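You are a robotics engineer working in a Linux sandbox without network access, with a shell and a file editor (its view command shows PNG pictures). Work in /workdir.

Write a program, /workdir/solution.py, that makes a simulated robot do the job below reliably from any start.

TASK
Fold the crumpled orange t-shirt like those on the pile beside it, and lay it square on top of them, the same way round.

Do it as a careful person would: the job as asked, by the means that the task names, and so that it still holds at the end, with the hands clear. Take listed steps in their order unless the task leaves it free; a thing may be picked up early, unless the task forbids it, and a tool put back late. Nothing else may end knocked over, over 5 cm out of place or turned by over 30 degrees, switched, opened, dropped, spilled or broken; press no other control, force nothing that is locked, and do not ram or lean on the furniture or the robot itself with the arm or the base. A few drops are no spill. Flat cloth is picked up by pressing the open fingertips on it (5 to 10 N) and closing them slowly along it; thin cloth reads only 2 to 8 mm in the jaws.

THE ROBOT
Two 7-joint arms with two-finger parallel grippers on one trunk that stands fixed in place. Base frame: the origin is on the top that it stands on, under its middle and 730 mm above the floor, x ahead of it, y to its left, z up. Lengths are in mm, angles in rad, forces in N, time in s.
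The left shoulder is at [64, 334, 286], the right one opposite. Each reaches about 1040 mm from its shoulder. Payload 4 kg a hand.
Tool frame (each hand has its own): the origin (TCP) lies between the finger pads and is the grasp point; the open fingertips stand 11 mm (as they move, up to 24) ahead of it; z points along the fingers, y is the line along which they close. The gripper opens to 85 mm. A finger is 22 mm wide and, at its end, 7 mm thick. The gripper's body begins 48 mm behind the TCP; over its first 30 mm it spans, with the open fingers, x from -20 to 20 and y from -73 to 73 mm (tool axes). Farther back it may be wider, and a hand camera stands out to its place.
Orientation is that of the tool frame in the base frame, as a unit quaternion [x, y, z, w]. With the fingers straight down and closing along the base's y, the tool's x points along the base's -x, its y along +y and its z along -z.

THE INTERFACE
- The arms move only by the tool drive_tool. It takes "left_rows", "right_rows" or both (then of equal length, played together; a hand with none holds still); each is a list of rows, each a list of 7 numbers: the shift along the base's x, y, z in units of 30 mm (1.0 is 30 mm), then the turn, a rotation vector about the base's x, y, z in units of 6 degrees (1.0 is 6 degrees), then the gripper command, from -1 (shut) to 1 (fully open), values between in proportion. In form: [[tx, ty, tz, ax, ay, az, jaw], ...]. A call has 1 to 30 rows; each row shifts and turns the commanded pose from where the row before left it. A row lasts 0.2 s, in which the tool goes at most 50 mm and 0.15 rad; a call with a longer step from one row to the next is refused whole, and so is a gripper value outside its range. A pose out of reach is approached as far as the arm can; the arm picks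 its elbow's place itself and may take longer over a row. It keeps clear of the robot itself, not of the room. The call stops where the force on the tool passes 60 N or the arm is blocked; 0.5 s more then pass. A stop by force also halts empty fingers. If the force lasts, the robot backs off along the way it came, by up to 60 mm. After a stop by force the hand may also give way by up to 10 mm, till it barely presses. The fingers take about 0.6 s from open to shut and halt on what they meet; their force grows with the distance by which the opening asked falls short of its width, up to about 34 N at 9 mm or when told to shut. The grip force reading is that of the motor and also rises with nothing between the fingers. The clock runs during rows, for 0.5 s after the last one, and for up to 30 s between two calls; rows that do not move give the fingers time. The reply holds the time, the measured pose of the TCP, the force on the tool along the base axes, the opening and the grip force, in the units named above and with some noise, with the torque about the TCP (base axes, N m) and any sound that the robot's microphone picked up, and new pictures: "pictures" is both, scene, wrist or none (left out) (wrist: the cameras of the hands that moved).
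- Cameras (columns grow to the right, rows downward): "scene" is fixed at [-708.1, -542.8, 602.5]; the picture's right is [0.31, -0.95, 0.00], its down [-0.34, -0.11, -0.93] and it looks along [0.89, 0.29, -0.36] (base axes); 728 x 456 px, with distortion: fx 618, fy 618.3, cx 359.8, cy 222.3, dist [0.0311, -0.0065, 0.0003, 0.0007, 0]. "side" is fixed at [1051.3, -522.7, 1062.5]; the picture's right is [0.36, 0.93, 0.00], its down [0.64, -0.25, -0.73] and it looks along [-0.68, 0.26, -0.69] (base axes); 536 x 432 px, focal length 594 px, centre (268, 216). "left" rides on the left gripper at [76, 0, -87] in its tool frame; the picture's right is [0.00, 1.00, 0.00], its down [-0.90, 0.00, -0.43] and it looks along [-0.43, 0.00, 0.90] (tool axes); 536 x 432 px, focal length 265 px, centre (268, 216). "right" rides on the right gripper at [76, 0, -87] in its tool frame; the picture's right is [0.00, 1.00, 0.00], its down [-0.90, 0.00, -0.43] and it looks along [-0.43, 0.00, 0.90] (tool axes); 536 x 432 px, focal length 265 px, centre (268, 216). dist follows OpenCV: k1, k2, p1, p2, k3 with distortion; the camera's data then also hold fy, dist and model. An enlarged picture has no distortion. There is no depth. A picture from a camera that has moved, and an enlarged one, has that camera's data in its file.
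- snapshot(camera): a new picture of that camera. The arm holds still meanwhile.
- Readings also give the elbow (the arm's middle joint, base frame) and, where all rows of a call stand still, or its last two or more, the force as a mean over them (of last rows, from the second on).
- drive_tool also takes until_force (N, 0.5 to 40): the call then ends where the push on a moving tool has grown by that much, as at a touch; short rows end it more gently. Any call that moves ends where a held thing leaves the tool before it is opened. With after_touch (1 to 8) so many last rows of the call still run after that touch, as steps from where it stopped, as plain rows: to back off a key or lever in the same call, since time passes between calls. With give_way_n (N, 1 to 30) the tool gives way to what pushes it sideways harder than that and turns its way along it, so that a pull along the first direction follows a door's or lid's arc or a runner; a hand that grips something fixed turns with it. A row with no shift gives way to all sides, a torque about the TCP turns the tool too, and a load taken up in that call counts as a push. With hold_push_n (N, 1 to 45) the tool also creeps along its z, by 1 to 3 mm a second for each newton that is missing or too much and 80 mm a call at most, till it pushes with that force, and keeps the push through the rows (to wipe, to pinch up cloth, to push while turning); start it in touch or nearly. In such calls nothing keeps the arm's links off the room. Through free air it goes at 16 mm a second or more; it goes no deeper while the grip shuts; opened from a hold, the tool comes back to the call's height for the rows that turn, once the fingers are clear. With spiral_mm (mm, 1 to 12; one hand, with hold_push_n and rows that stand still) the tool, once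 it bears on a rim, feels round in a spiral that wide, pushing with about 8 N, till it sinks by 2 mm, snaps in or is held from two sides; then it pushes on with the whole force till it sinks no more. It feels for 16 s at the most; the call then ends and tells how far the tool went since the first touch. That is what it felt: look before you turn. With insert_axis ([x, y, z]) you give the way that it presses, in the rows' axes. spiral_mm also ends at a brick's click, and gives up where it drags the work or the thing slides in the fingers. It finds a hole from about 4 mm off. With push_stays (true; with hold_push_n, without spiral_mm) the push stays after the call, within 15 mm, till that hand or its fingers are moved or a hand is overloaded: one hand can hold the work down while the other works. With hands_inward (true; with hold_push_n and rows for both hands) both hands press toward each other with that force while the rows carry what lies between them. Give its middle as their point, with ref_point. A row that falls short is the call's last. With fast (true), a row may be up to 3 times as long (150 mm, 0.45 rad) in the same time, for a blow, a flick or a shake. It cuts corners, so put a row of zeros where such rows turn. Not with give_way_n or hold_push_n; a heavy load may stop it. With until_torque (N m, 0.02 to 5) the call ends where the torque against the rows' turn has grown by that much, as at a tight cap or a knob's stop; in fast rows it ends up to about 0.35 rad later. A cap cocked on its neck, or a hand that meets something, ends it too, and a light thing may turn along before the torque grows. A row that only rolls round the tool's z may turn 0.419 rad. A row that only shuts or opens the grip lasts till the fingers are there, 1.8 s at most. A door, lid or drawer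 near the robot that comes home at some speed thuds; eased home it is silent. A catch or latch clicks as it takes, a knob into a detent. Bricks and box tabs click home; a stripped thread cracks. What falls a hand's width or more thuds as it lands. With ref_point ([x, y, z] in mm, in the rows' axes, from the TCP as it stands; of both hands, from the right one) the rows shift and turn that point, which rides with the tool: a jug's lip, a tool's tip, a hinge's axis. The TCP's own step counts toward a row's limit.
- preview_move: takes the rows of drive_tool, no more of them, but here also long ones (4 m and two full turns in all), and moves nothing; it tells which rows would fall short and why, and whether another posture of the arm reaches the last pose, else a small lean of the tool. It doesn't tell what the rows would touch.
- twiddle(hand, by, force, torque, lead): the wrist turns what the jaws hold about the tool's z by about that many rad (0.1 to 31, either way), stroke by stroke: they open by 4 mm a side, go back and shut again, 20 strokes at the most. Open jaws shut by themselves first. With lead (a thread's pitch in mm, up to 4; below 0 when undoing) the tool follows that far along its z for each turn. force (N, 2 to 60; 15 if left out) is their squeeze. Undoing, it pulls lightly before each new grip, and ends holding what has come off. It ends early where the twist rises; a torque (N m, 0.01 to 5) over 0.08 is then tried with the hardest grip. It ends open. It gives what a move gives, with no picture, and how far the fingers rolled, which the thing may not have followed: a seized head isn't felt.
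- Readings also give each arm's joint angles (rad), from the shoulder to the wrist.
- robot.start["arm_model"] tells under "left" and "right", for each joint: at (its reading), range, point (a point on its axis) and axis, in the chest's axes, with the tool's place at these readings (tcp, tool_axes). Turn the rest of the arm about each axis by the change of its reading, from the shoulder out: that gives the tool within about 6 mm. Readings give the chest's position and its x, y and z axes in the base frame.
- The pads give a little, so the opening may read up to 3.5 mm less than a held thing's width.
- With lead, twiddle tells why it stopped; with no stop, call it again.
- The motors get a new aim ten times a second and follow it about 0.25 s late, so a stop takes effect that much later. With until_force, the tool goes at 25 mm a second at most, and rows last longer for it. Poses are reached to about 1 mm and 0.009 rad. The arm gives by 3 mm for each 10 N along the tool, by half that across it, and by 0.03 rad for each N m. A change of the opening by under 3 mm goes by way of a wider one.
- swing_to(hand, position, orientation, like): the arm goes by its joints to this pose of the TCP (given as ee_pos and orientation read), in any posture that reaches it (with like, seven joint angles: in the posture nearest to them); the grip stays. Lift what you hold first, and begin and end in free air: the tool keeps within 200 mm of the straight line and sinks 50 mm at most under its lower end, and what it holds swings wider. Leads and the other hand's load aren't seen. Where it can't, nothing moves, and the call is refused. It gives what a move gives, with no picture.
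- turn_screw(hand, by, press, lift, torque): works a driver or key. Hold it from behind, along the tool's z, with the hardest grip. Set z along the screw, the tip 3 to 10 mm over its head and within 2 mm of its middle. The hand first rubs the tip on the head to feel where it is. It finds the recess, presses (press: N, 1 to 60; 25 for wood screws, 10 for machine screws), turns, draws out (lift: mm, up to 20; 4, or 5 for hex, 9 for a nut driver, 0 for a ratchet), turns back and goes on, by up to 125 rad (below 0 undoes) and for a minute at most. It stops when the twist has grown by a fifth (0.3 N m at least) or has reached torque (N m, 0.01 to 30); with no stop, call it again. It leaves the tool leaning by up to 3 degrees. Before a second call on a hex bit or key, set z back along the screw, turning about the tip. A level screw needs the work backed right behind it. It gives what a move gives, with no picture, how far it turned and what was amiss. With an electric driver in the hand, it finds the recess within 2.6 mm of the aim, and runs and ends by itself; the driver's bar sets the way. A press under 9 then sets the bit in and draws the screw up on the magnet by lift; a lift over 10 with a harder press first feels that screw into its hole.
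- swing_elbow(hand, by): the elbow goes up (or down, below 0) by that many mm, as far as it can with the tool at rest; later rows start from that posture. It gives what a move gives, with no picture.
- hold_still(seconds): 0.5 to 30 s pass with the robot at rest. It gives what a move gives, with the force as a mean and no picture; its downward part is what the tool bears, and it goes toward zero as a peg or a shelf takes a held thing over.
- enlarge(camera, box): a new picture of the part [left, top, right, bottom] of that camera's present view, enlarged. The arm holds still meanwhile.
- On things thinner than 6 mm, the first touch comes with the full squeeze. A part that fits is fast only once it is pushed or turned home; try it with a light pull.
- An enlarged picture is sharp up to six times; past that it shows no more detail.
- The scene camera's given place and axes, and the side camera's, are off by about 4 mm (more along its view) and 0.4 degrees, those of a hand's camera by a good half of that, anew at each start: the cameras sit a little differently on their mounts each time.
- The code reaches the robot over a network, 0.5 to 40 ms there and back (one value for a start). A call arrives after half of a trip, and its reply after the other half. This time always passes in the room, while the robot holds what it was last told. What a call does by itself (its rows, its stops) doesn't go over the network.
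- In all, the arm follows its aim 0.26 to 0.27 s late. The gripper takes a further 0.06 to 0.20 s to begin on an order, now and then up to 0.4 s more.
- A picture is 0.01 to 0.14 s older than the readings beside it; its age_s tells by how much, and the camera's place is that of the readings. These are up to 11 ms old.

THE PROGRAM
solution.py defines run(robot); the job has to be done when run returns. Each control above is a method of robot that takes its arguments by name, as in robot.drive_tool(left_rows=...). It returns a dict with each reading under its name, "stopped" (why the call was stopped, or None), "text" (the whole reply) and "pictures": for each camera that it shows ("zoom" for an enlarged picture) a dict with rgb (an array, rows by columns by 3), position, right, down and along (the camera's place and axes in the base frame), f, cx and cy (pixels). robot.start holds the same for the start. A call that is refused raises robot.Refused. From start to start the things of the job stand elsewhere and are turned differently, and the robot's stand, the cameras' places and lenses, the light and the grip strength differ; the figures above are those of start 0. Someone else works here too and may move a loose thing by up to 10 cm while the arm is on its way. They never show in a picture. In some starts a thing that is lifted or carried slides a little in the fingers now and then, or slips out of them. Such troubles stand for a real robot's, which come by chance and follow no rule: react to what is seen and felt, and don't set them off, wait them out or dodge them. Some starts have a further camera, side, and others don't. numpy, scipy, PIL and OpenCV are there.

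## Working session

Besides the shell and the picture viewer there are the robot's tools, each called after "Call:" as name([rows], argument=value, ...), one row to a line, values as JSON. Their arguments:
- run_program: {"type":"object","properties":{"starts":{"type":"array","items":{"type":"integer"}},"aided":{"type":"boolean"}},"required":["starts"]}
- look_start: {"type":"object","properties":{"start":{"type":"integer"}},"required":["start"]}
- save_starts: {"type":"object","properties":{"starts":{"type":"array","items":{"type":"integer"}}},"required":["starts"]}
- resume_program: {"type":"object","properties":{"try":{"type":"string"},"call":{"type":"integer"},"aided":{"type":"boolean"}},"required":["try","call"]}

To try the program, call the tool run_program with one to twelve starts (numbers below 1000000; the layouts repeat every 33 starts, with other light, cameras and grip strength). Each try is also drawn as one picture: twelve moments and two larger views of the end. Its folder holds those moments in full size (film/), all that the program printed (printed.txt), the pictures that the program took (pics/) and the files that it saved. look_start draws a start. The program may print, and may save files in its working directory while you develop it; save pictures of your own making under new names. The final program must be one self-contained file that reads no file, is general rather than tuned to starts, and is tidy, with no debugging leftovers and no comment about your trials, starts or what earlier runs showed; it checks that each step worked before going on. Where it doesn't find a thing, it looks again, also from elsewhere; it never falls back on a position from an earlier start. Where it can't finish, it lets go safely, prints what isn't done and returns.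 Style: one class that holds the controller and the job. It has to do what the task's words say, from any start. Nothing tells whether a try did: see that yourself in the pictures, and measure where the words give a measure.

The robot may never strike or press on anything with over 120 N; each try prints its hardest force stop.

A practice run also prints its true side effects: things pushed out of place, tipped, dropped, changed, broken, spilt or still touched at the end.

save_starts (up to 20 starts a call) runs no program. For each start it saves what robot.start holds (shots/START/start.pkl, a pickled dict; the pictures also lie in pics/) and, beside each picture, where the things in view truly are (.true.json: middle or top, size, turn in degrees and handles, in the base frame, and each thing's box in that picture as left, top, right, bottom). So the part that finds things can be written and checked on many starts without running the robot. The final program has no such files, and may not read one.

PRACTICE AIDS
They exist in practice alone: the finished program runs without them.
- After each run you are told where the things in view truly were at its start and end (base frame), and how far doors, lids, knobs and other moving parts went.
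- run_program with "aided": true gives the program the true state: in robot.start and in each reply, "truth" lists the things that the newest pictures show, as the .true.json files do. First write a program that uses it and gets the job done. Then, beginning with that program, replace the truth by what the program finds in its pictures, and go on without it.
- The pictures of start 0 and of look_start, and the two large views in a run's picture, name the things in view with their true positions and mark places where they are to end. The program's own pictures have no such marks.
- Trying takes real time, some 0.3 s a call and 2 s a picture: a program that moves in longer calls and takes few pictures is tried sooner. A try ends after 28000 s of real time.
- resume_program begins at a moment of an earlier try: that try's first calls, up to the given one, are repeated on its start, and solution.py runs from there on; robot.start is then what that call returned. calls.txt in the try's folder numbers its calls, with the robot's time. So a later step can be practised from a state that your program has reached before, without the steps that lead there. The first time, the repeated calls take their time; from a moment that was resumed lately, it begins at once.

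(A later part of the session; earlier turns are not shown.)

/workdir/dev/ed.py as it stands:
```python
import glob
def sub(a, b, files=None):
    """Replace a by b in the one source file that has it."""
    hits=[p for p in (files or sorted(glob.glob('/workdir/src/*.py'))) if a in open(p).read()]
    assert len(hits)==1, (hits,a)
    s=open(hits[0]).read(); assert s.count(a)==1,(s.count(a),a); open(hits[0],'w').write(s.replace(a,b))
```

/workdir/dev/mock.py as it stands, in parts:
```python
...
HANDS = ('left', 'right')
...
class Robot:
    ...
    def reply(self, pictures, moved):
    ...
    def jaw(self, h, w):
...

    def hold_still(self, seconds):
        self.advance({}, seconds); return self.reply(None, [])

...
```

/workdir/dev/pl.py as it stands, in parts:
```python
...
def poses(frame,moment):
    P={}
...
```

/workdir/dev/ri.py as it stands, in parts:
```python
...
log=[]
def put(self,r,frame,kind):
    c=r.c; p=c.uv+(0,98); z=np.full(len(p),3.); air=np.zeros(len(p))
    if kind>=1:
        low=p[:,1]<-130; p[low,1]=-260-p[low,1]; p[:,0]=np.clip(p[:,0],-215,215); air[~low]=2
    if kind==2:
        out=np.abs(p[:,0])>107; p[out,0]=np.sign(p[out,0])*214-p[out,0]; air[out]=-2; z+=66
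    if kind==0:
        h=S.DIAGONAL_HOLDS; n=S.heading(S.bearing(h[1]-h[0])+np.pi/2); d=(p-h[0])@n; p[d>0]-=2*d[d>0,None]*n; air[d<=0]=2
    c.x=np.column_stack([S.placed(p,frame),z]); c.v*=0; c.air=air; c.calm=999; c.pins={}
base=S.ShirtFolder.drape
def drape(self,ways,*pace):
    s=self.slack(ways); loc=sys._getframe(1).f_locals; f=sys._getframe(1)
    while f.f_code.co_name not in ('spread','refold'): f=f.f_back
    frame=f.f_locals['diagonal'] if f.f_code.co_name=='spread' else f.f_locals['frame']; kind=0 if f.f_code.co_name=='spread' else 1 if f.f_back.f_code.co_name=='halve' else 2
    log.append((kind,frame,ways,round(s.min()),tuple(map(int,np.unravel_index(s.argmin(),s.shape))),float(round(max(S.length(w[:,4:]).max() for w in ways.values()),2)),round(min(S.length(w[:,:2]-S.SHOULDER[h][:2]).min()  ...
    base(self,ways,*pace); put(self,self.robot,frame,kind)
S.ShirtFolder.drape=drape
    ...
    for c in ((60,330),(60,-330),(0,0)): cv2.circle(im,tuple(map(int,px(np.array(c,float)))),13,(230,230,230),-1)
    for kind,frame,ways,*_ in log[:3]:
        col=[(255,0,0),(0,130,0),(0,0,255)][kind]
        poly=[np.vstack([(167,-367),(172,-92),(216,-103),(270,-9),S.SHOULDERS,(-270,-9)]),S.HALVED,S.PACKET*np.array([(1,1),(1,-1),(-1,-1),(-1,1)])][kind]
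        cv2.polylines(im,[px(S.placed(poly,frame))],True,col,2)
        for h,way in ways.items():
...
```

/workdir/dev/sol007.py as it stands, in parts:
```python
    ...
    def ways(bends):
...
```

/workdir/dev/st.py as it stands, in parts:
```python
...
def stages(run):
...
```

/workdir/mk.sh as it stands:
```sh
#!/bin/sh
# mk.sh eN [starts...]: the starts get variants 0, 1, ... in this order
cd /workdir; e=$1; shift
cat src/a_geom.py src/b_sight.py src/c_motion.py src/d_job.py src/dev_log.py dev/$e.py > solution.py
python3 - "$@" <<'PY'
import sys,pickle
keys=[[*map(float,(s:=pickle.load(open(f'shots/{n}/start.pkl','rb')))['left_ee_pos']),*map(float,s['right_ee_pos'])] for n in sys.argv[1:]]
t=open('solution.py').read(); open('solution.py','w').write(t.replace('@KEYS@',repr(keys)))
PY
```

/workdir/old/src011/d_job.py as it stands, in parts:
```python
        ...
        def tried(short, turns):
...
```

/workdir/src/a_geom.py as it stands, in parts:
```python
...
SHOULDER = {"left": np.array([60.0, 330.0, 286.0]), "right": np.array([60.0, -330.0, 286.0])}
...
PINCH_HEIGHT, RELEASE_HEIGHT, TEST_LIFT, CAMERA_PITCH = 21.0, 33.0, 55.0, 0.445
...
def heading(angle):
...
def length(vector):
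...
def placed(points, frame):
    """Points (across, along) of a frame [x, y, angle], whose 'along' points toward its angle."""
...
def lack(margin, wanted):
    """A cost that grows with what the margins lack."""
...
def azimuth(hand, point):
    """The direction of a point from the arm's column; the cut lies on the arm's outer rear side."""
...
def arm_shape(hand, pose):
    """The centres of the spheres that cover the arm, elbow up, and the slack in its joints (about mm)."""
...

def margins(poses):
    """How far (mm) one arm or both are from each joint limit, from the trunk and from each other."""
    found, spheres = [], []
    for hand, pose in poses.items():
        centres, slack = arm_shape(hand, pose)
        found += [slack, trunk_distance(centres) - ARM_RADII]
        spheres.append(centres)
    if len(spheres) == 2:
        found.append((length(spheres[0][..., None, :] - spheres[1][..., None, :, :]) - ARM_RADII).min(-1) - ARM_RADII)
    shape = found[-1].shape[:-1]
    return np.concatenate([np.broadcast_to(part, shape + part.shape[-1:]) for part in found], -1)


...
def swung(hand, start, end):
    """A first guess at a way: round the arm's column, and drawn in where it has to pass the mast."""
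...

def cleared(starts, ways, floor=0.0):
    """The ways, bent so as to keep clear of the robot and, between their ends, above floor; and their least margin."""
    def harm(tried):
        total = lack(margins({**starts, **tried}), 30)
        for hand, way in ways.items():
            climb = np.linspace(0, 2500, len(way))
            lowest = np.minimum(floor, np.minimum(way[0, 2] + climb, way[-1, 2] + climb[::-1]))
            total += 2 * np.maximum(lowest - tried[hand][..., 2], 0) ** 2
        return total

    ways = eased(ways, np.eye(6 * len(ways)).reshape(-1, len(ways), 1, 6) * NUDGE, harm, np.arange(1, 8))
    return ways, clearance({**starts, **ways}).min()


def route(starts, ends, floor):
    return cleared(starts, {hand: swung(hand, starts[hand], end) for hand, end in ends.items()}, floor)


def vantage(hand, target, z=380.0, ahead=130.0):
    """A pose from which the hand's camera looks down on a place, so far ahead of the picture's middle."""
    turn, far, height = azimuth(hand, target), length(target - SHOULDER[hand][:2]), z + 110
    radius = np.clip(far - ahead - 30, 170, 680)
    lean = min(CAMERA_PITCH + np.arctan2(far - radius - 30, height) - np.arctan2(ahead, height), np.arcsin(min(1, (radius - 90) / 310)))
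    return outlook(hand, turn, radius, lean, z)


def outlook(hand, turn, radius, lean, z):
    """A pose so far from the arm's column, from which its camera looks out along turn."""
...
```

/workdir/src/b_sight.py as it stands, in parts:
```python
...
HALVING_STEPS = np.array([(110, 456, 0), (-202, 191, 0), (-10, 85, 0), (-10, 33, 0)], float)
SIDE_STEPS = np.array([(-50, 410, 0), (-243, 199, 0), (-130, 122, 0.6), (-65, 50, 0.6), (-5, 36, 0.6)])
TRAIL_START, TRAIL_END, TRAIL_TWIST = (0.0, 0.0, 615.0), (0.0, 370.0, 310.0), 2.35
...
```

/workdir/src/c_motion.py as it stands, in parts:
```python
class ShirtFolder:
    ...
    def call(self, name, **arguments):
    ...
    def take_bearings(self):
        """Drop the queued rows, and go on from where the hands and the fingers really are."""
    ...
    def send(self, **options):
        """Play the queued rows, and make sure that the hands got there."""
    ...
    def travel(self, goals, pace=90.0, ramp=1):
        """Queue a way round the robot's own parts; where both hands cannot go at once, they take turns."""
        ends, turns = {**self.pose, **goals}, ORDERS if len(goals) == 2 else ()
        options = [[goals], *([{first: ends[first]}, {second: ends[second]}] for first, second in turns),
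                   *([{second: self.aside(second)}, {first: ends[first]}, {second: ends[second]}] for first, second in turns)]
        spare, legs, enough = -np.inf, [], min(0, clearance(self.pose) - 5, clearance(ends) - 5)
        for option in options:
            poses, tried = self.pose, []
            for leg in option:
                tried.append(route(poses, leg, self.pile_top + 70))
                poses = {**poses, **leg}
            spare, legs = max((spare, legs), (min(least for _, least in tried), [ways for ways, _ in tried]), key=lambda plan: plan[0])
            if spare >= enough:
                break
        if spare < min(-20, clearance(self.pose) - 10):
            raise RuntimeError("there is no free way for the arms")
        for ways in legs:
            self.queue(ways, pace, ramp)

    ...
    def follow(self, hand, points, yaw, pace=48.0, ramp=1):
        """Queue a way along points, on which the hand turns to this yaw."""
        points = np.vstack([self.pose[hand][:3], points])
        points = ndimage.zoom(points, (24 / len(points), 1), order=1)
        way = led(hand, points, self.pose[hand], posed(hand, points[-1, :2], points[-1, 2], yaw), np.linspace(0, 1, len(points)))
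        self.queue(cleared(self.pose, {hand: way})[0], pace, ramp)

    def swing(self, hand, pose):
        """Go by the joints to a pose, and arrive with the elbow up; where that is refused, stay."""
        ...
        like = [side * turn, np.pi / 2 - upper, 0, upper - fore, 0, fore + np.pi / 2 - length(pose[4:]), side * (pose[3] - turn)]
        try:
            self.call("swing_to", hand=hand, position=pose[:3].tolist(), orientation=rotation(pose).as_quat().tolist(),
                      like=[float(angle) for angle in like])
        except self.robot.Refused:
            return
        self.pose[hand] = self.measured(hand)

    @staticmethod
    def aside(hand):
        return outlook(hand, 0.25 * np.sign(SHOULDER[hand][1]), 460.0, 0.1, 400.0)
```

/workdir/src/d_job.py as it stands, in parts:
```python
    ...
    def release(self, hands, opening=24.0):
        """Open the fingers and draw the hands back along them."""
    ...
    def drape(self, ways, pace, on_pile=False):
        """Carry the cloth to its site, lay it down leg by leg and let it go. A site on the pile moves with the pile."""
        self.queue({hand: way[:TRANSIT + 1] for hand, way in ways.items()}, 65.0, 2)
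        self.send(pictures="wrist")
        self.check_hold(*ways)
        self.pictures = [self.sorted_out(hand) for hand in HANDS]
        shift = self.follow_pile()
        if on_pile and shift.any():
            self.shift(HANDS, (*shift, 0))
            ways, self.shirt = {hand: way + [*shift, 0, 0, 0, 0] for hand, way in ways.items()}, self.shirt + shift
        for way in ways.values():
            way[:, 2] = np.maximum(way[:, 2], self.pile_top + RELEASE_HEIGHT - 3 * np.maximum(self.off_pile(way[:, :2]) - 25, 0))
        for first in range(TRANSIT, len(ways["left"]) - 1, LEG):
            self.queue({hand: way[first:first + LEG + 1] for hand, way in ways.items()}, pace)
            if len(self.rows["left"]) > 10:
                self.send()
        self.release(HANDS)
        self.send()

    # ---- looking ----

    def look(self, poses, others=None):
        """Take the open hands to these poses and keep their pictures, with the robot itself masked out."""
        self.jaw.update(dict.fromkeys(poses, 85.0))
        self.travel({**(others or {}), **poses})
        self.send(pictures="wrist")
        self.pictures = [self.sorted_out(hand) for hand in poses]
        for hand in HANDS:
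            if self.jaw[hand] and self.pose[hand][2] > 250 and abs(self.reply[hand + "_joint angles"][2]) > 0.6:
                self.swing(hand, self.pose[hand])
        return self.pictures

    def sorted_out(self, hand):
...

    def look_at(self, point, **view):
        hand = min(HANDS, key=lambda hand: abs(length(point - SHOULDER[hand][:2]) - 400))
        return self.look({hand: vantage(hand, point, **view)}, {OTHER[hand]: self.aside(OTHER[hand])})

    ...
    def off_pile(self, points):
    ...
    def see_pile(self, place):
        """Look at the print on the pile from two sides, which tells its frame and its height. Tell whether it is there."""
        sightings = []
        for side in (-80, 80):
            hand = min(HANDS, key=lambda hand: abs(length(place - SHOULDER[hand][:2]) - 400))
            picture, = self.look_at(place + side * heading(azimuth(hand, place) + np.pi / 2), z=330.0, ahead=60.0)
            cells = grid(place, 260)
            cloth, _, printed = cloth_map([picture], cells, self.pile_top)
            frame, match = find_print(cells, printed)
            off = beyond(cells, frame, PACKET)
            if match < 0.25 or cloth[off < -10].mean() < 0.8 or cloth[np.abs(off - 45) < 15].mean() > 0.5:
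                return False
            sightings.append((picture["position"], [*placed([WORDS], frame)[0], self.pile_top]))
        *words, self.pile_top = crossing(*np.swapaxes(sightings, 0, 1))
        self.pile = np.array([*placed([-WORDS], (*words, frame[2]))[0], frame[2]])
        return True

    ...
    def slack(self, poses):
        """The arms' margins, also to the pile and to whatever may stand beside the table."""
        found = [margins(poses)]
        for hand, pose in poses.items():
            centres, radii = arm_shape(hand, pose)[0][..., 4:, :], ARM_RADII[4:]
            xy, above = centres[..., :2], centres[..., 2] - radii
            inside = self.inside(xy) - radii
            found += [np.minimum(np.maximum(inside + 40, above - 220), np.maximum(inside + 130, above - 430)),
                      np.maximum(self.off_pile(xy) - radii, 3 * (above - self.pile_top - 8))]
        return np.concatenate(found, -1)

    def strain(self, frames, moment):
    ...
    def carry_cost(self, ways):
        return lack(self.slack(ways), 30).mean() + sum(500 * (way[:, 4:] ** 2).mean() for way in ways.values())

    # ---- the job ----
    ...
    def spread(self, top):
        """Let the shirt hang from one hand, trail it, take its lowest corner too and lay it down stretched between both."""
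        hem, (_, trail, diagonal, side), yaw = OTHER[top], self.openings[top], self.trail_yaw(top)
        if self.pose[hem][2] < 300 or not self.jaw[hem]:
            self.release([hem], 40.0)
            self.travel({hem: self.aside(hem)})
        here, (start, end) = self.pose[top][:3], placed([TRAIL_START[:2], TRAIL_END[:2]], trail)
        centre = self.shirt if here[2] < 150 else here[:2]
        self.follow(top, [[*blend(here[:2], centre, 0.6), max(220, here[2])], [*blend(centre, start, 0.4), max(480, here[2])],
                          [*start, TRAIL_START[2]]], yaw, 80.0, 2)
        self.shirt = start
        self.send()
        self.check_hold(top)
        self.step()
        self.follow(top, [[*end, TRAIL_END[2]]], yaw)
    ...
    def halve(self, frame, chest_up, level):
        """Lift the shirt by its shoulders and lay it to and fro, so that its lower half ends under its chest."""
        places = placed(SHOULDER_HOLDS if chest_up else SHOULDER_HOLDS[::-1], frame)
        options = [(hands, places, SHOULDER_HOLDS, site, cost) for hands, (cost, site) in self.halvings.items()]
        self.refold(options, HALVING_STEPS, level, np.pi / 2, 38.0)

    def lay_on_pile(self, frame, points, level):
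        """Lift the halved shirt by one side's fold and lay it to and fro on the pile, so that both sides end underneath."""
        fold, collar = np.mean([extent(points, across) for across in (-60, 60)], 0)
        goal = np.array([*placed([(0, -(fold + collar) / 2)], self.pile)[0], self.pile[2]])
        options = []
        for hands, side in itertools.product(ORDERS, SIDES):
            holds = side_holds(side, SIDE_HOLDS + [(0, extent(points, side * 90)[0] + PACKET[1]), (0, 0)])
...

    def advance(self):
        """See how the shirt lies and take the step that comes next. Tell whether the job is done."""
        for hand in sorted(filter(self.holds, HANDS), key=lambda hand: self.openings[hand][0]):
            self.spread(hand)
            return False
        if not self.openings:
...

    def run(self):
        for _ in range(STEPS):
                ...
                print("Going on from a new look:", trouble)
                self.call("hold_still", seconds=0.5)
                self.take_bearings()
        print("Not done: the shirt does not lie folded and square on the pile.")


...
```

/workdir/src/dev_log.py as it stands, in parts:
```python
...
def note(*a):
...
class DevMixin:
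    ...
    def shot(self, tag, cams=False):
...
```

View /workdir/dev/o.png

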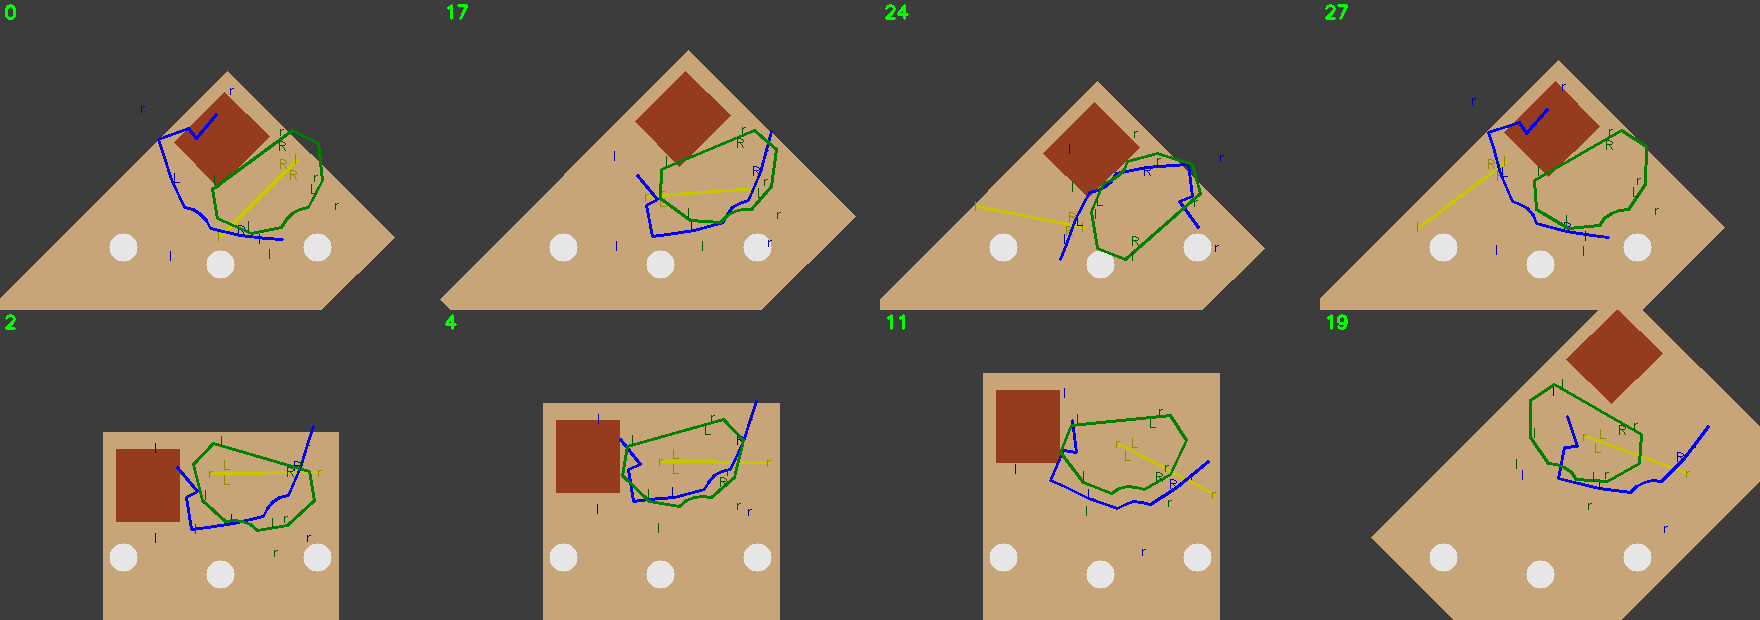

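```bash
cd /workdir; cat > /tmp/e.py <<'EOF'
import sys; sys.path.insert(0,'/workdir/dev')
from ed import sub
sub('''def cleared(starts, ways, floor=0.0):
    """The ways, bent so as to keep clear of the robot and, between their ends, above floor; and their least margin."""
    def harm(tried):
        total = lack(margins({**starts, **tried}), 30)
''','''def cleared(starts, ways, slack, floor=0.0):
    """The ways, bent so as to gain slack and, between their ends, to keep above floor; and their least margin."""
    def harm(tried):
        total = lack(slack({**starts, **tried}), 30)
''')
sub('''def route(starts, ends, floor):
    return cleared(starts, {hand: swung(hand, starts[hand], end) for hand, end in ends.items()}, floor)


''','')
sub('''                tried.append(route(poses, leg, self.pile_top + 70))
''','''                ways = {hand: swung(hand, poses[hand], end) for hand, end in leg.items()}
                tried.append(cleared(poses, ways, self.slack, self.pile_top + 70))
''')
sub('''cleared(self.pose, {hand: way})[0]''','''cleared(self.pose, {hand: way}, self.slack)[0]''')
sub('''    radius = np.clip(far - ahead - 30, 170, 680)
    lean = min(CAMERA_PITCH + np.arctan2(far - radius - 30, height) - np.arctan2(ahead, height), np.arcsin(min(1, (radius - 90) / 310)))
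    return outlook(hand, turn, radius, lean, z)
''','''    radius = np.clip(far - ahead - 30, 195 + 0.41 * far, 680)
    return outlook(hand, turn, radius, CAMERA_PITCH + np.arctan2(far - radius - 45, height) - np.arctan2(ahead, height), z)
''')
sub('def vantage(hand, target, z=380.0, ahead=130.0):','def vantage(hand, target, z=410.0, ahead=130.0):')
sub('''460.0, 0.1, 400.0)''','''450.0, 0.3, 520.0)''')
sub('''        found = [margins(poses)]
        for hand, pose in poses.items():
''','''        found = [margins(poses)]
        for hand, pose in poses.items() if self.pile is not None else ():
''')
sub('''                      np.maximum(self.off_pile(xy) - radii, 3 * (above - self.pile_top - 8))]
        return np.concatenate(found, -1)
''','''                      np.maximum(self.off_pile(xy) - radii, 3 * (above - self.pile_top - 8))]
        return joined(found)
''')
sub('''    shape = found[-1].shape[:-1]
    return np.concatenate([np.broadcast_to(part, shape + part.shape[-1:]) for part in found], -1)
''','''    return joined(found)
''')
sub('''def margins(poses):''','''def joined(parts):
    shape = np.broadcast_shapes(*(part.shape[:-1] for part in parts))
    return np.concatenate([np.broadcast_to(part, shape + part.shape[-1:]) for part in parts], -1)


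def margins(poses):''')
sub('''        for hand in HANDS:
            if self.jaw[hand] and self.pose[hand][2] > 250 and abs(self.reply[hand + "_joint angles"][2]) > 0.6:
                self.swing(hand, self.pose[hand])
        return self.pictures
''','''        self.straighten()
        return self.pictures
''')
sub('''    @staticmethod
    def aside(hand):''','''    def straighten(self):
        """Bring elbows that have wandered back up, since the ways are planned for that posture."""
        for hand in HANDS:
            pose = self.pose[hand]
            if self.jaw[hand] and pose[2] > 250 and abs(self.reply[hand + "_joint angles"][2]) > 0.7:
                self.swing(hand, pose)
            if length(arm_shape(hand, pose)[0][1] - self.reply[hand + "_elbow"]) > 100:
                self.call("swing_elbow", hand=hand, by=300)

    @staticmethod
    def aside(hand):''')
sub('''        self.pictures = [self.sorted_out(hand) for hand in HANDS]
        shift''','''        self.pictures = [self.sorted_out(hand) for hand in HANDS]
        self.straighten()
        self.settle()
        shift''')
sub('''    # ---- looking ----
''','''    def settle(self):
        pass

    # ---- looking ----
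''')
sub('''    def look_at(self, point, **view):
        hand = min(HANDS, key=lambda hand: abs(length(point - SHOULDER[hand][:2]) - 400))
''','''    def look_at(self, point, **view):
        hand = handier(point)
''')
sub('''            hand = min(HANDS, key=lambda hand: abs(length(place - SHOULDER[hand][:2]) - 400))
            picture, = self.look_at(place + side * heading(azimuth(hand, place) + np.pi / 2), z=330.0, ahead=60.0)
''','''            picture, = self.look_at(place + side * heading(azimuth(handier(place), place) + np.pi / 2), z=330.0, ahead=60.0)
''')
sub('''def vantage(hand''','''def handier(point):
    return min(HANDS, key=lambda hand: abs(length(point - SHOULDER[hand][:2]) - 480))


def vantage(hand''')
sub('''        return lack(self.slack(ways), 30).mean() + sum(500 * (way[:, 4:] ** 2).mean() for way in ways.values())
''','''        return lack(self.slack(ways), 30).mean() + sum(500 * (way[:, 4:] ** 2).mean() + 20 * ((way[:, 3] - azimuth(hand, way)) ** 2).mean()
                                                       for hand, way in ways.items())
''')
sub('''                self.call("hold_still", seconds=0.5)
                self.take_bearings()
        print(''','''                self.recover(keep=1)
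        self.recover(keep=0)
        print(''')
sub('''    def run(self):''','''    def recover(self, keep):
        """After a step has failed, leave the shirt in so many hands at most, and take the other hands up and aside."""
        self.call("hold_still", seconds=0.5)
        self.take_bearings()
        keepers = list(filter(self.holds, HANDS))[:keep]
        for hand in sorted(set(HANDS) - set(keepers), key=lambda hand: -self.pose[hand][2]):
            try:
                self.release([hand], 40.0)
                self.travel({hand: self.aside(hand)})
                self.send()
            except (RuntimeError, self.robot.Refused):
                self.take_bearings()
                self.swing(hand, self.aside(hand))
        self.straighten()

    def run(self):''')
sub('''        if self.pose[hem][2] < 300 or not self.jaw[hem]:
            self.release([hem], 40.0)
            self.travel({hem: self.aside(hem)})
''','')
sub('''        for hand in sorted(filter(self.holds, HANDS), key=lambda hand: self.openings[hand][0]):
''','''        for hand in filter(self.holds, HANDS):
''')
sub('''        keepers = list(filter(self.holds, HANDS))[:keep]''','''        keepers = sorted(filter(self.holds, HANDS), key=lambda hand: self.openings[hand][0])[:keep]''')
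sub('''        self.refold(options, HALVING_STEPS, level, np.pi / 2, 38.0)''','''        self.refold(options, HALVING_STEPS if chest_up else TURNOVER_STEPS, level, np.pi / 2, 38.0)''')
sub('''SIDE_STEPS = ''','''TURNOVER_STEPS = HALVING_STEPS
SIDE_STEPS = ''')
EOF
python3 /tmp/e.py
python3 - <<'EOF'
import re
p='/workdir/dev/mock.py'; s=open(p).read()
s=s.replace("    def hold_still(self, seconds):","    def swing_elbow(self, hand, by):\n        self.advance({}, 2.5); return self.reply(None, [])\n\n    def hold_still(self, seconds):")
open(p,'w').write(s)
p='/workdir/dev/ri.py'; s=open(p).read()
s=s.replace("def put(self,r,frame,kind):","def put(self,r,frame,kind,side=1):").replace("air[d<=0]=2\n","air[d<=0]=2*side; p[:,0]*=side\n")
s=s.replace("put(self,self.robot,frame,kind)","put(self,self.robot,frame,kind,f.f_locals.get('side',1))")
open(p,'w').write(s)
EOF
cat > dev/e12.py <<'EOF'


KEYS = np.array(@KEYS@)
V15 = np.array([(110, 456, 0), (-202, 191, 0), (-10, 85, 0), (-10, 33, 0)], float)
V2 = np.array([(140, 452, 0), (-40, 385, 0), (-202, 191, 0), (-10, 85, 0), (-10, 33, 0)], float)
T0 = np.array([(50, 456, 0), (-202, 191, 0), (-10, 85, 0), (-10, 33, 0)], float)
T1 = np.array([(50, 456, 0), (-202, 191, 0.3), (-10, 85, 0.8), (-10, 40, 0.9)], float)
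VARIANTS = [('up', V15, 3)] * 4 + [('up', V2, 0)] * 4 + [('down', T0, 3)] * 2 + [('down', T1, 3)] * 2


class Dev(DevMixin, ShirtFolder):
    def go(self):
        global STEPS, LAYS
        STEPS = 7
        s = self.robot.start
        self.variant = VARIANTS[np.argmin(length(KEYS - [*s['left_ee_pos'], *s['right_ee_pos']]))]
        LAYS = (1,) if self.variant[0] == 'up' else (-1,)
        note('VARIANT', self.variant)
        try: self.run()
        except KeyboardInterrupt: pass
        except Exception as e: note(_tb.format_exc()); print('ENDED', repr(e)[:150])
        print(getattr(self, 'stages', None))

    def refold(self, options, steps, *a):
        if self.stage == 'halve':
            steps = V15 if self.up and self.variant[0] == 'down' else self.variant[1]
        super().refold(options, steps, *a)

    def halve(self, frame, chest_up, level):
        self.up = chest_up
        if self.stages.count('halve') > 1: raise KeyboardInterrupt
        DevMixin.halve(self, frame, chest_up, level)

    def settle(self):
        if self.stage == 'halve':
            for _ in range(self.variant[2]): self.call('hold_still', seconds=0.5)
            if self.variant[0] == 'down': self.shot('hang2', True)

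    def advance(self):
        if _time.time() - self._t0 > 1900 and self.stage != 'lay_on_pile': raise KeyboardInterrupt
        return super().advance()

    def lay_on_pile(self, *a):
        if 'lay_on_pile' in self.stages: raise KeyboardInterrupt
        DevMixin.lay_on_pile(self, *a)

    def pick_up(self, *a):
        if 'lay_on_pile' in getattr(self, 'stages', []): raise KeyboardInterrupt
        DevMixin.pick_up(self, *a)


def run(robot):
    Dev(robot).go()
EOF
./mk.sh e12 2 4 11 19 6 9 1 13 5 27 8 0; (python3 dev/ri.py 2 11 19 1 5 27 > /tmp/a.txt 2>&1 &  python3 dev/ri.py 4 6 9 13 8 0 > /tmp/b.txt 2>&1; wait); cat /tmp/a.txt /tmp/b.txt
```

```text
Going on from a new look: the shirt has been moved
['pick_up', 'spread', 'halve', 'lay_on_pile']
start 2: t=88 awake=57 calls=30 wall=15 {(1, 23): -16, (2, 23): -15} [(27, (24, 19), 0.4, 91), (22, (36, 54), 0.37, 143)]
Going on from a new look: the shirt has been moved
['pick_up', 'spread', 'halve', 'lay_on_pile']
start 11: t=85 awake=58 calls=31 wall=16 {} [(10, (24, 23), 0.52, 137), (41, (24, 19), 0.06, 206)]
Going on from a new look: the shirt has been moved
['pick_up', 'spread', 'halve', 'lay_on_pile']
start 19: t=86 awake=60 calls=31 wall=14 {} [(36, (24, 19), 0.29, 129), (41, (13, 0), 0.23, 250)]
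Going on from a new look: the shirt has been moved
['pick_up', 'spread', 'halve', 'lay_on_pile']
start 1: t=87 awake=61 calls=31 wall=13 {} [(26, (34, 23), 0.3, 262), (10, (44, 16), 0.34, 297)]
Going on from a new look: the shirt has been moved
['pick_up', 'spread', 'halve', 'lay_on_pile']
start 5: t=85 awake=57 calls=31 wall=16 {(1, 23): -10, (2, 23): -10} [(41, (24, 0), 0.11, 212), (24, (35, 70), 0.06, 247)]
Going on from a new look: the shirt has been moved
['pick_up', 'spread', 'halve', 'lay_on_pile']
start 27: t=91 awake=64 calls=33 wall=15 {} [(14, (24, 19), 0.58, 45), (22, (12, 43), 0.17, 181)]
Going on from a new look: the shirt has been moved
['pick_up', 'spread', 'halve', 'lay_on_pile']
start 4: t=84 awake=56 calls=30 wall=13 {(1, 23): -24, (2, 23): -23} [(40, (31, 70), 0.23, 167), (24, (35, 70), 0.06, 187)]
Going on from a new look: the shirt has been moved
['pick_up', 'spread', 'halve', 'lay_on_pile']
start 6: t=87 awake=57 calls=30 wall=16 {(1, 23): -28, (2, 23): -28} [(25, (24, 19), 0.43, 81), (23, (46, 54), 0.37, 143)]
Going on from a new look: the shirt has been moved
['pick_up', 'spread', 'halve', 'lay_on_pile']
start 9: t=84 awake=56 calls=30 wall=14 {(1, 23): -7, (2, 23): -6} [(39, (31, 70), 0.23, 167), (23, (45, 70), 0.11, 157)]
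Going on from a new look: the shirt has been moved
['pick_up', 'spread', 'halve', 'lay_on_pile']
start 13: t=85 awake=59 calls=31 wall=14 {} [(11, (24, 23), 0.6, 138), (41, (41, 0), 0.28, 247)]
Going on from a new look: the shirt has been moved
['pick_up', 'spread', 'halve', 'lay_on_pile']
start 8: t=85 awake=57 calls=31 wall=14 {(1, 23): -15, (2, 23): -14} [(41, (34, 35), 0.11, 214), (20, (35, 70), 0.85, 247)]
Going on from a new look: there is no free way for the arms
Going on from a new look: the fingers do not get hold of the cloth
['pick_up', 'spread', 'spread', 'halve', 'lay_on_pile']
start 0: t=130 awake=102 calls=43 wall=19 {(13, 23): -3, (17, 23): -3, (22, 17): -5, (23, 17): -5, (41, 40): -76, (41, 41): -43, (41, 44): -37} [(-12, (33, 67), 0.66, 61), (16, (54, 77), 0.54, 134)]
```

```bash
cd /workdir; grep -v "^     [lr] \|TRUTH" /tmp/mock/4/log.txt | tail -32 | cut -c1-250; grep -c "has been moved" runs/015_*/log.txt
```

```text
#21 [10 t=57.6 cpu 0.0] drive_tool n=4 {}
  drape ['left', 'right'] least margin 24.0 at (np.int64(35), np.int64(70)) lean 0.06
#22 [10 t=60.5 cpu 0.0] drive_tool n=12 {'pictures': 'wrist', 'fast': True}
#23 [10 t=61.0 cpu 0.0] hold_still n=0 {}
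#24 [10 t=61.5 cpu 0.0] hold_still n=0 {}
#25 [10 t=62.0 cpu 0.0] hold_still n=0 {}
SHOT hang halve 25
  pile band 0.0 0.66 [0. 0.]
#26 [11 t=65.5 cpu 0.1] drive_tool n=15 {}
#27 [11 t=68.4 cpu 0.0] drive_tool n=12 {}
#28 [11 t=70.4 cpu 0.0] drive_tool n=5 {}
#29 [11 t=72.7 cpu 0.1] drive_tool n=9 {'pictures': 'wrist', 'fast': True}
SHOT after halve 29
  > find_print (array([357.43, -94.45,  -2.81]), np.float32(0.26508558))
  extents [[0.0, 0.0], [-137.0, 125.0], [-135.0, 126.0], [-134.0, 126.0], [0.0, 0.0]] widths [[-116.0, 122.0], [-119.0, 122.0], [-117.0, 121.0], [-119.0, 119.0]] abcdn [[-38.0, 112.0], [56.0, 113.0], [9.0, -4.0], [11.0, -3.0], [9.0, 103.0]]
  > find_print (array([357.43, -94.45,  -2.81]), np.float32(0.26508558))
STAGE lay_on_pile [array([357.43, -94.45,  -2.81]), 0.0]
    option ['right', 'left'] [[321.1, -219.1, 0.3], [507.9, -154.7, 0.3]] -> [[327.8, 147.2, -0.0], [520.4, 146.4, -0.0]] 702 131 17.0 [0, 70]
    option ['left', 'right'] [[321.1, -219.1, 0.3], [507.9, -154.7, 0.3]] -> [[327.8, 147.2, -0.0], [520.4, 146.4, -0.0]] 3421 178 17.0 [0, 70]
    option ['left', 'right'] [[321.1, -219.1, -2.8], [507.9, -154.7, 0.3]] -> [[327.8, 147.2, -3.1], [520.4, 146.4, -0.0]] 5797 368 12.0 [34, 5]
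#30 [12 t=74.6 cpu 0.7] drive_tool n=7 {'pictures': 'wrist', 'fast': True}
SHOT hover lay_on_pile 30
TROUBLE the shirt has been moved
SHOT trouble 30
#31 [12 t=75.1 cpu 0.0] hold_still n=0 {}
#32 [12 t=79.1 cpu 0.1] drive_tool n=15 {'fast': True}
#33 [12 t=82.5 cpu 0.0] drive_tool n=12 {'fast': True}
#34 [12 t=84.4 cpu 0.0] drive_tool n=7 {'pictures': 'wrist', 'fast': True}
SHOT after lay_on_pile 34
  > find_print (array([355.62, -92.58,  -2.81]), np.float32(0.26640138))
  extents [[0.0, 0.0], [-136.0, 126.0], [-136.0, 125.0], [-135.0, 126.0], [0.0, 0.0]] widths [[-118.0, 118.0], [-121.0, 121.0], [-120.0, 118.0], [-120.0, 119.0]] abcdn [[-40.0, 111.0], [55.0, 112.0], [6.0, -5.0], [9.0, -4.0], [7.0, 102.0]]
  > find_print (array([355.62, -92.58,  -2.81]), np.float32(0.26640138))
runs/015_start0/log.txt:0
runs/015_start1/log.txt:0
runs/015_start11/log.txt:0
runs/015_start17/log.txt:0
runs/015_start19/log.txt:0
runs/015_start2/log.txt:0
runs/015_start23/log.txt:0
runs/015_start24/log.txt:0
runs/015_start27/log.txt:0
runs/015_start3/log.txt:0
runs/015_start4/log.txt:0
runs/015_start6/log.txt:0
```

```bash
cd /workdir; sed -i "s/1 if f.f_back.f_code.co_name=='halve' else 2/1 if self.stage=='halve' else 2/" dev/ri.py; grep -h -A1 "SHOT after" runs/015_*/log.txt | grep -o "float32([0-9.]*" | cut -c9-12 | sort | tr '\n' ' '; (python3 dev/ri.py 2 11 19 1 5 27 > /tmp/a.txt 2>&1 &  python3 dev/ri.py 4 6 9 13 8 0 > /tmp/b.txt 2>&1; wait); cat /tmp/a.txt /tmp/b.txt; python3 dev/ri.py 27 0 5 17 >/dev/null
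```

```text
0.39 0.41 0.43 0.45 0.54 0.59 0.60 0.61 ['pick_up', 'spread', 'halve', 'lay_on_pile']
start 2: t=96 awake=66 calls=34 wall=15 {(1, 23): -16, (2, 23): -15} [(27, (24, 19), 0.4, 91), (22, (36, 54), 0.37, 143), (25, (29, 43), 0.76, 147)]
['pick_up', 'spread', 'halve', 'lay_on_pile']
start 11: t=93 awake=66 calls=35 wall=16 {} [(10, (24, 23), 0.52, 137), (41, (24, 19), 0.06, 206), (29, (16, 43), 0.71, 287)]
['pick_up', 'spread', 'halve', 'lay_on_pile']
start 19: t=95 awake=69 calls=35 wall=16 {} [(36, (24, 19), 0.29, 129), (41, (13, 0), 0.23, 250), (23, (34, 71), 0.9, 431)]
['pick_up', 'spread', 'halve', 'lay_on_pile']
start 1: t=96 awake=70 calls=35 wall=16 {(32, 18): -4} [(26, (34, 23), 0.3, 262), (10, (44, 16), 0.34, 297), (-4, (34, 0), 1.58, 244)]
Not done: the shirt does not lie folded and square on the pile.
['pick_up', 'spread', 'halve', 'pick_up', 'spread', 'halve', 'pick_up']
start 5: t=135 awake=108 calls=52 wall=20 {(1, 23): -10, (2, 23): -10} [(41, (24, 0), 0.11, 212), (24, (35, 70), 0.06, 247), (27, (34, 35), 0.09, 257), (24, (35, 70), 0.06, 247)]
['pick_up', 'spread', 'halve', 'lay_on_pile']
start 27: t=99 awake=72 calls=37 wall=17 {} [(14, (24, 19), 0.58, 45), (22, (12, 43), 0.17, 181), (19, (5, 40), 0.62, 348)]
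Not done: the shirt does not lie folded and square on the pile.
['pick_up', 'spread', 'halve', 'pick_up', 'spread', 'halve', 'pick_up']
start 4: t=135 awake=107 calls=50 wall=19 {(1, 23): -24, (2, 23): -23} [(40, (31, 70), 0.23, 167), (24, (35, 70), 0.06, 187), (40, (24, 19), 0.27, 149), (24, (35, 70), 0.06, 187)]
['pick_up', 'spread', 'halve', 'lay_on_pile']
start 6: t=95 awake=65 calls=34 wall=19 {(1, 23): -28, (2, 23): -28} [(25, (24, 19), 0.43, 81), (23, (46, 54), 0.37, 143), (25, (29, 43), 0.76, 147)]
Not done: the shirt does not lie folded and square on the pile.
['pick_up', 'spread', 'halve', 'pick_up', 'spread', 'halve', 'pick_up']
start 9: t=133 awake=106 calls=50 wall=20 {(1, 23): -7, (2, 23): -6} [(39, (31, 70), 0.23, 167), (23, (45, 70), 0.11, 157), (41, (24, 19), 0.26, 151), (23, (45, 70), 0.11, 157)]
['pick_up', 'spread', 'halve', 'lay_on_pile']
start 13: t=94 awake=69 calls=35 wall=16 {} [(11, (24, 23), 0.6, 138), (41, (41, 0), 0.28, 247), (29, (64, 0), 1.1, 488)]
Not done: the shirt does not lie folded and square on the pile.
['pick_up', 'spread', 'halve', 'pick_up', 'spread', 'halve', 'pick_up']
start 8: t=135 awake=108 calls=52 wall=21 {(1, 23): -15, (2, 23): -14} [(41, (34, 35), 0.11, 214), (20, (35, 70), 0.85, 247), (27, (34, 35), 0.09, 254), (20, (35, 70), 0.85, 247)]
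Going on from a new look: there is no free way for the arms
['pick_up', 'spread', 'spread', 'halve', 'lay_on_pile']
start 0: t=124 awake=96 calls=41 wall=20 {(13, 23): -3, (17, 23): -3, (22, 17): -5, (23, 17): -5, (37, 40): -38, (37, 39): -22} [(-12, (33, 67), 0.66, 61), (16, (54, 77), 0.54, 134), (-41, (18, 40), 0.99, 260)]
```

View /workdir/dev/o.png

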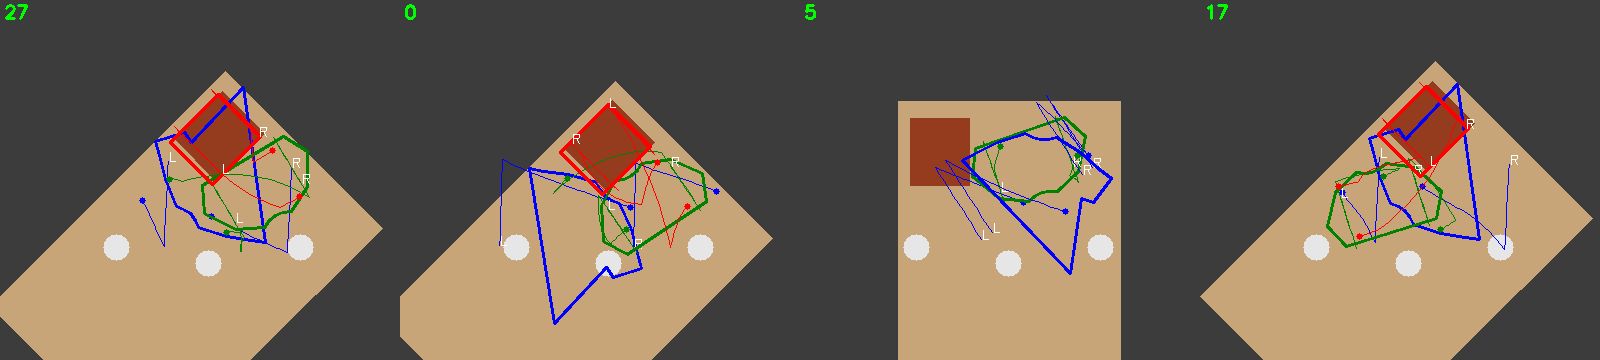

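```bash
cd /workdir; sed -i 's/z=410.0, ahead=130.0/z=385.0, ahead=130.0/' src/a_geom.py
python3 - <<'EOF'
p='/workdir/dev/ri.py'; s=open(p).read()
s=s.replace("log.append((kind,frame,ways,","log.append((kind,(frame,f.f_locals.get('side',1)),ways,").replace("for kind,frame,ways,*_ in log[:3]:","for kind,(frame,side),ways,*_ in log[:3]:").replace("S.placed(poly,frame)","S.placed(poly*(side,1),frame)")
open(p,'w').write(s)
EOF
./mk.sh e12 2 4 11 19 6 9 1 13 5 27 8 0; python3 dev/ri.py 27 0 5 8; grep -h "VARIANT\|plans" /tmp/mock/27/log.txt /tmp/mock/0/log.txt
```

```text
['pick_up', 'spread', 'halve', 'lay_on_pile']
start 27: t=100 awake=72 calls=37 wall=15 {} [(8, (26, 35), 0.61, 31), (21, (12, 43), 0.17, 181), (19, (5, 40), 0.62, 349)]
Going on from a new look: there is no free way for the arms
['pick_up', 'spread', 'spread', 'halve', 'lay_on_pile']
start 0: t=123 awake=95 calls=41 wall=18 {(13, 23): -3, (17, 23): -3, (22, 17): -5, (23, 17): -5, (37, 41): -18, (38, 41): -12, (38, 39): -44, (38, 38): -22} [(-12, (33, 67), 0.66, 61), (16, (54, 77), 0.54, 134), (-47, (28, 39), 1.14, 346)]
['pick_up', 'spread', 'halve', 'lay_on_pile']
start 5: t=93 awake=65 calls=35 wall=13 {(1, 23): -10, (2, 23): -10} [(41, (24, 0), 0.12, 210), (24, (35, 70), 0.06, 247), (29, (43, 70), 0.65, 267)]
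['pick_up', 'spread', 'halve', 'lay_on_pile']
start 8: t=93 awake=66 calls=35 wall=13 {(1, 23): -15, (2, 23): -14} [(41, (24, 0), 0.12, 211), (20, (35, 70), 0.85, 247), (29, (43, 70), 0.65, 267)]
VARIANT ('down', array([[  50.,  456.,    0.],
plans 2.9 {('left', 'right'): (np.float64(8484.47736740415), array([ 259. , -192. ,   -2.6])), ('right', 'left'): (np.float64(13231.458155754046), array([209.  ,  68.  ,   0.12]))} {'right': (np.float64(14439.494735751796), array([159.  , -32.  ,  -1.26]), array([ 197.  , -239.  ,   -0.66]), -1), 'left': (np.float64(22785.339064023276), array([ 193.  , -133.  ,    1.48]), array([252. ,  -2. ,   2.4]), -1)}
VARIANT ('down', array([[  50. ,  456. ,    0. ],
plans 2.7 {('left', 'right'): (np.float64(18185.511500723933), array([ 252.  , -181.  ,   -2.48])), ('right', 'left'): (np.float64(23293.48384502204), array([ 236. , -138. ,    0.6]))} {'right': (np.float64(33966.01780193906), array([162. , -33. ,  -1.3]), array([170.  ,  76.  ,  -0.72]), -1), 'left': (np.float64(57433.842029349704), array([237.  ,  73.  ,   1.78]), array([ 228.  , -157.  ,   -1.96]), -1)}
```

View /workdir/dev/o.png

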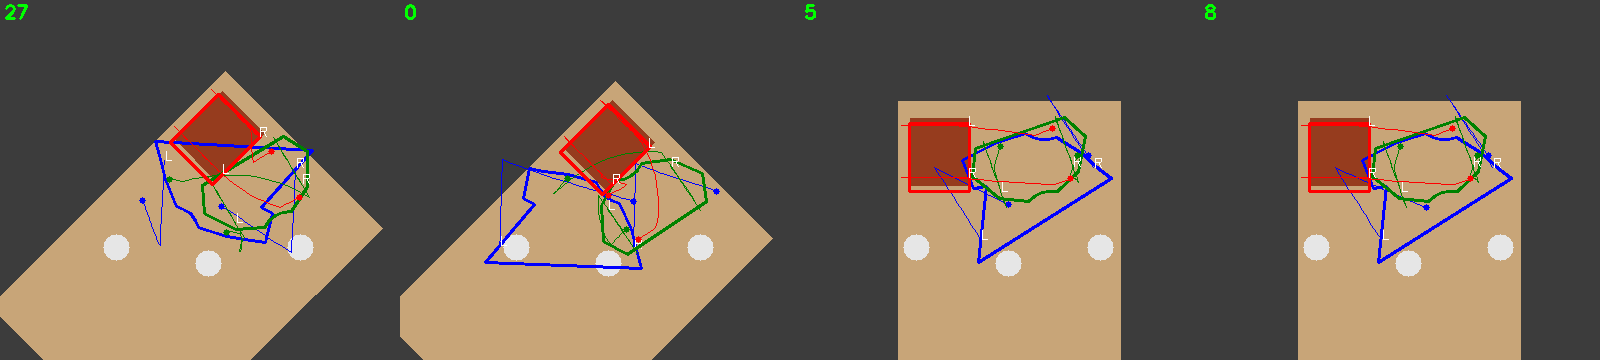

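```bash
cd /workdir; ./mk.sh e12 2 4 11 19 6 9 1 13 5 10 8 12
```

```text
(no output)
```

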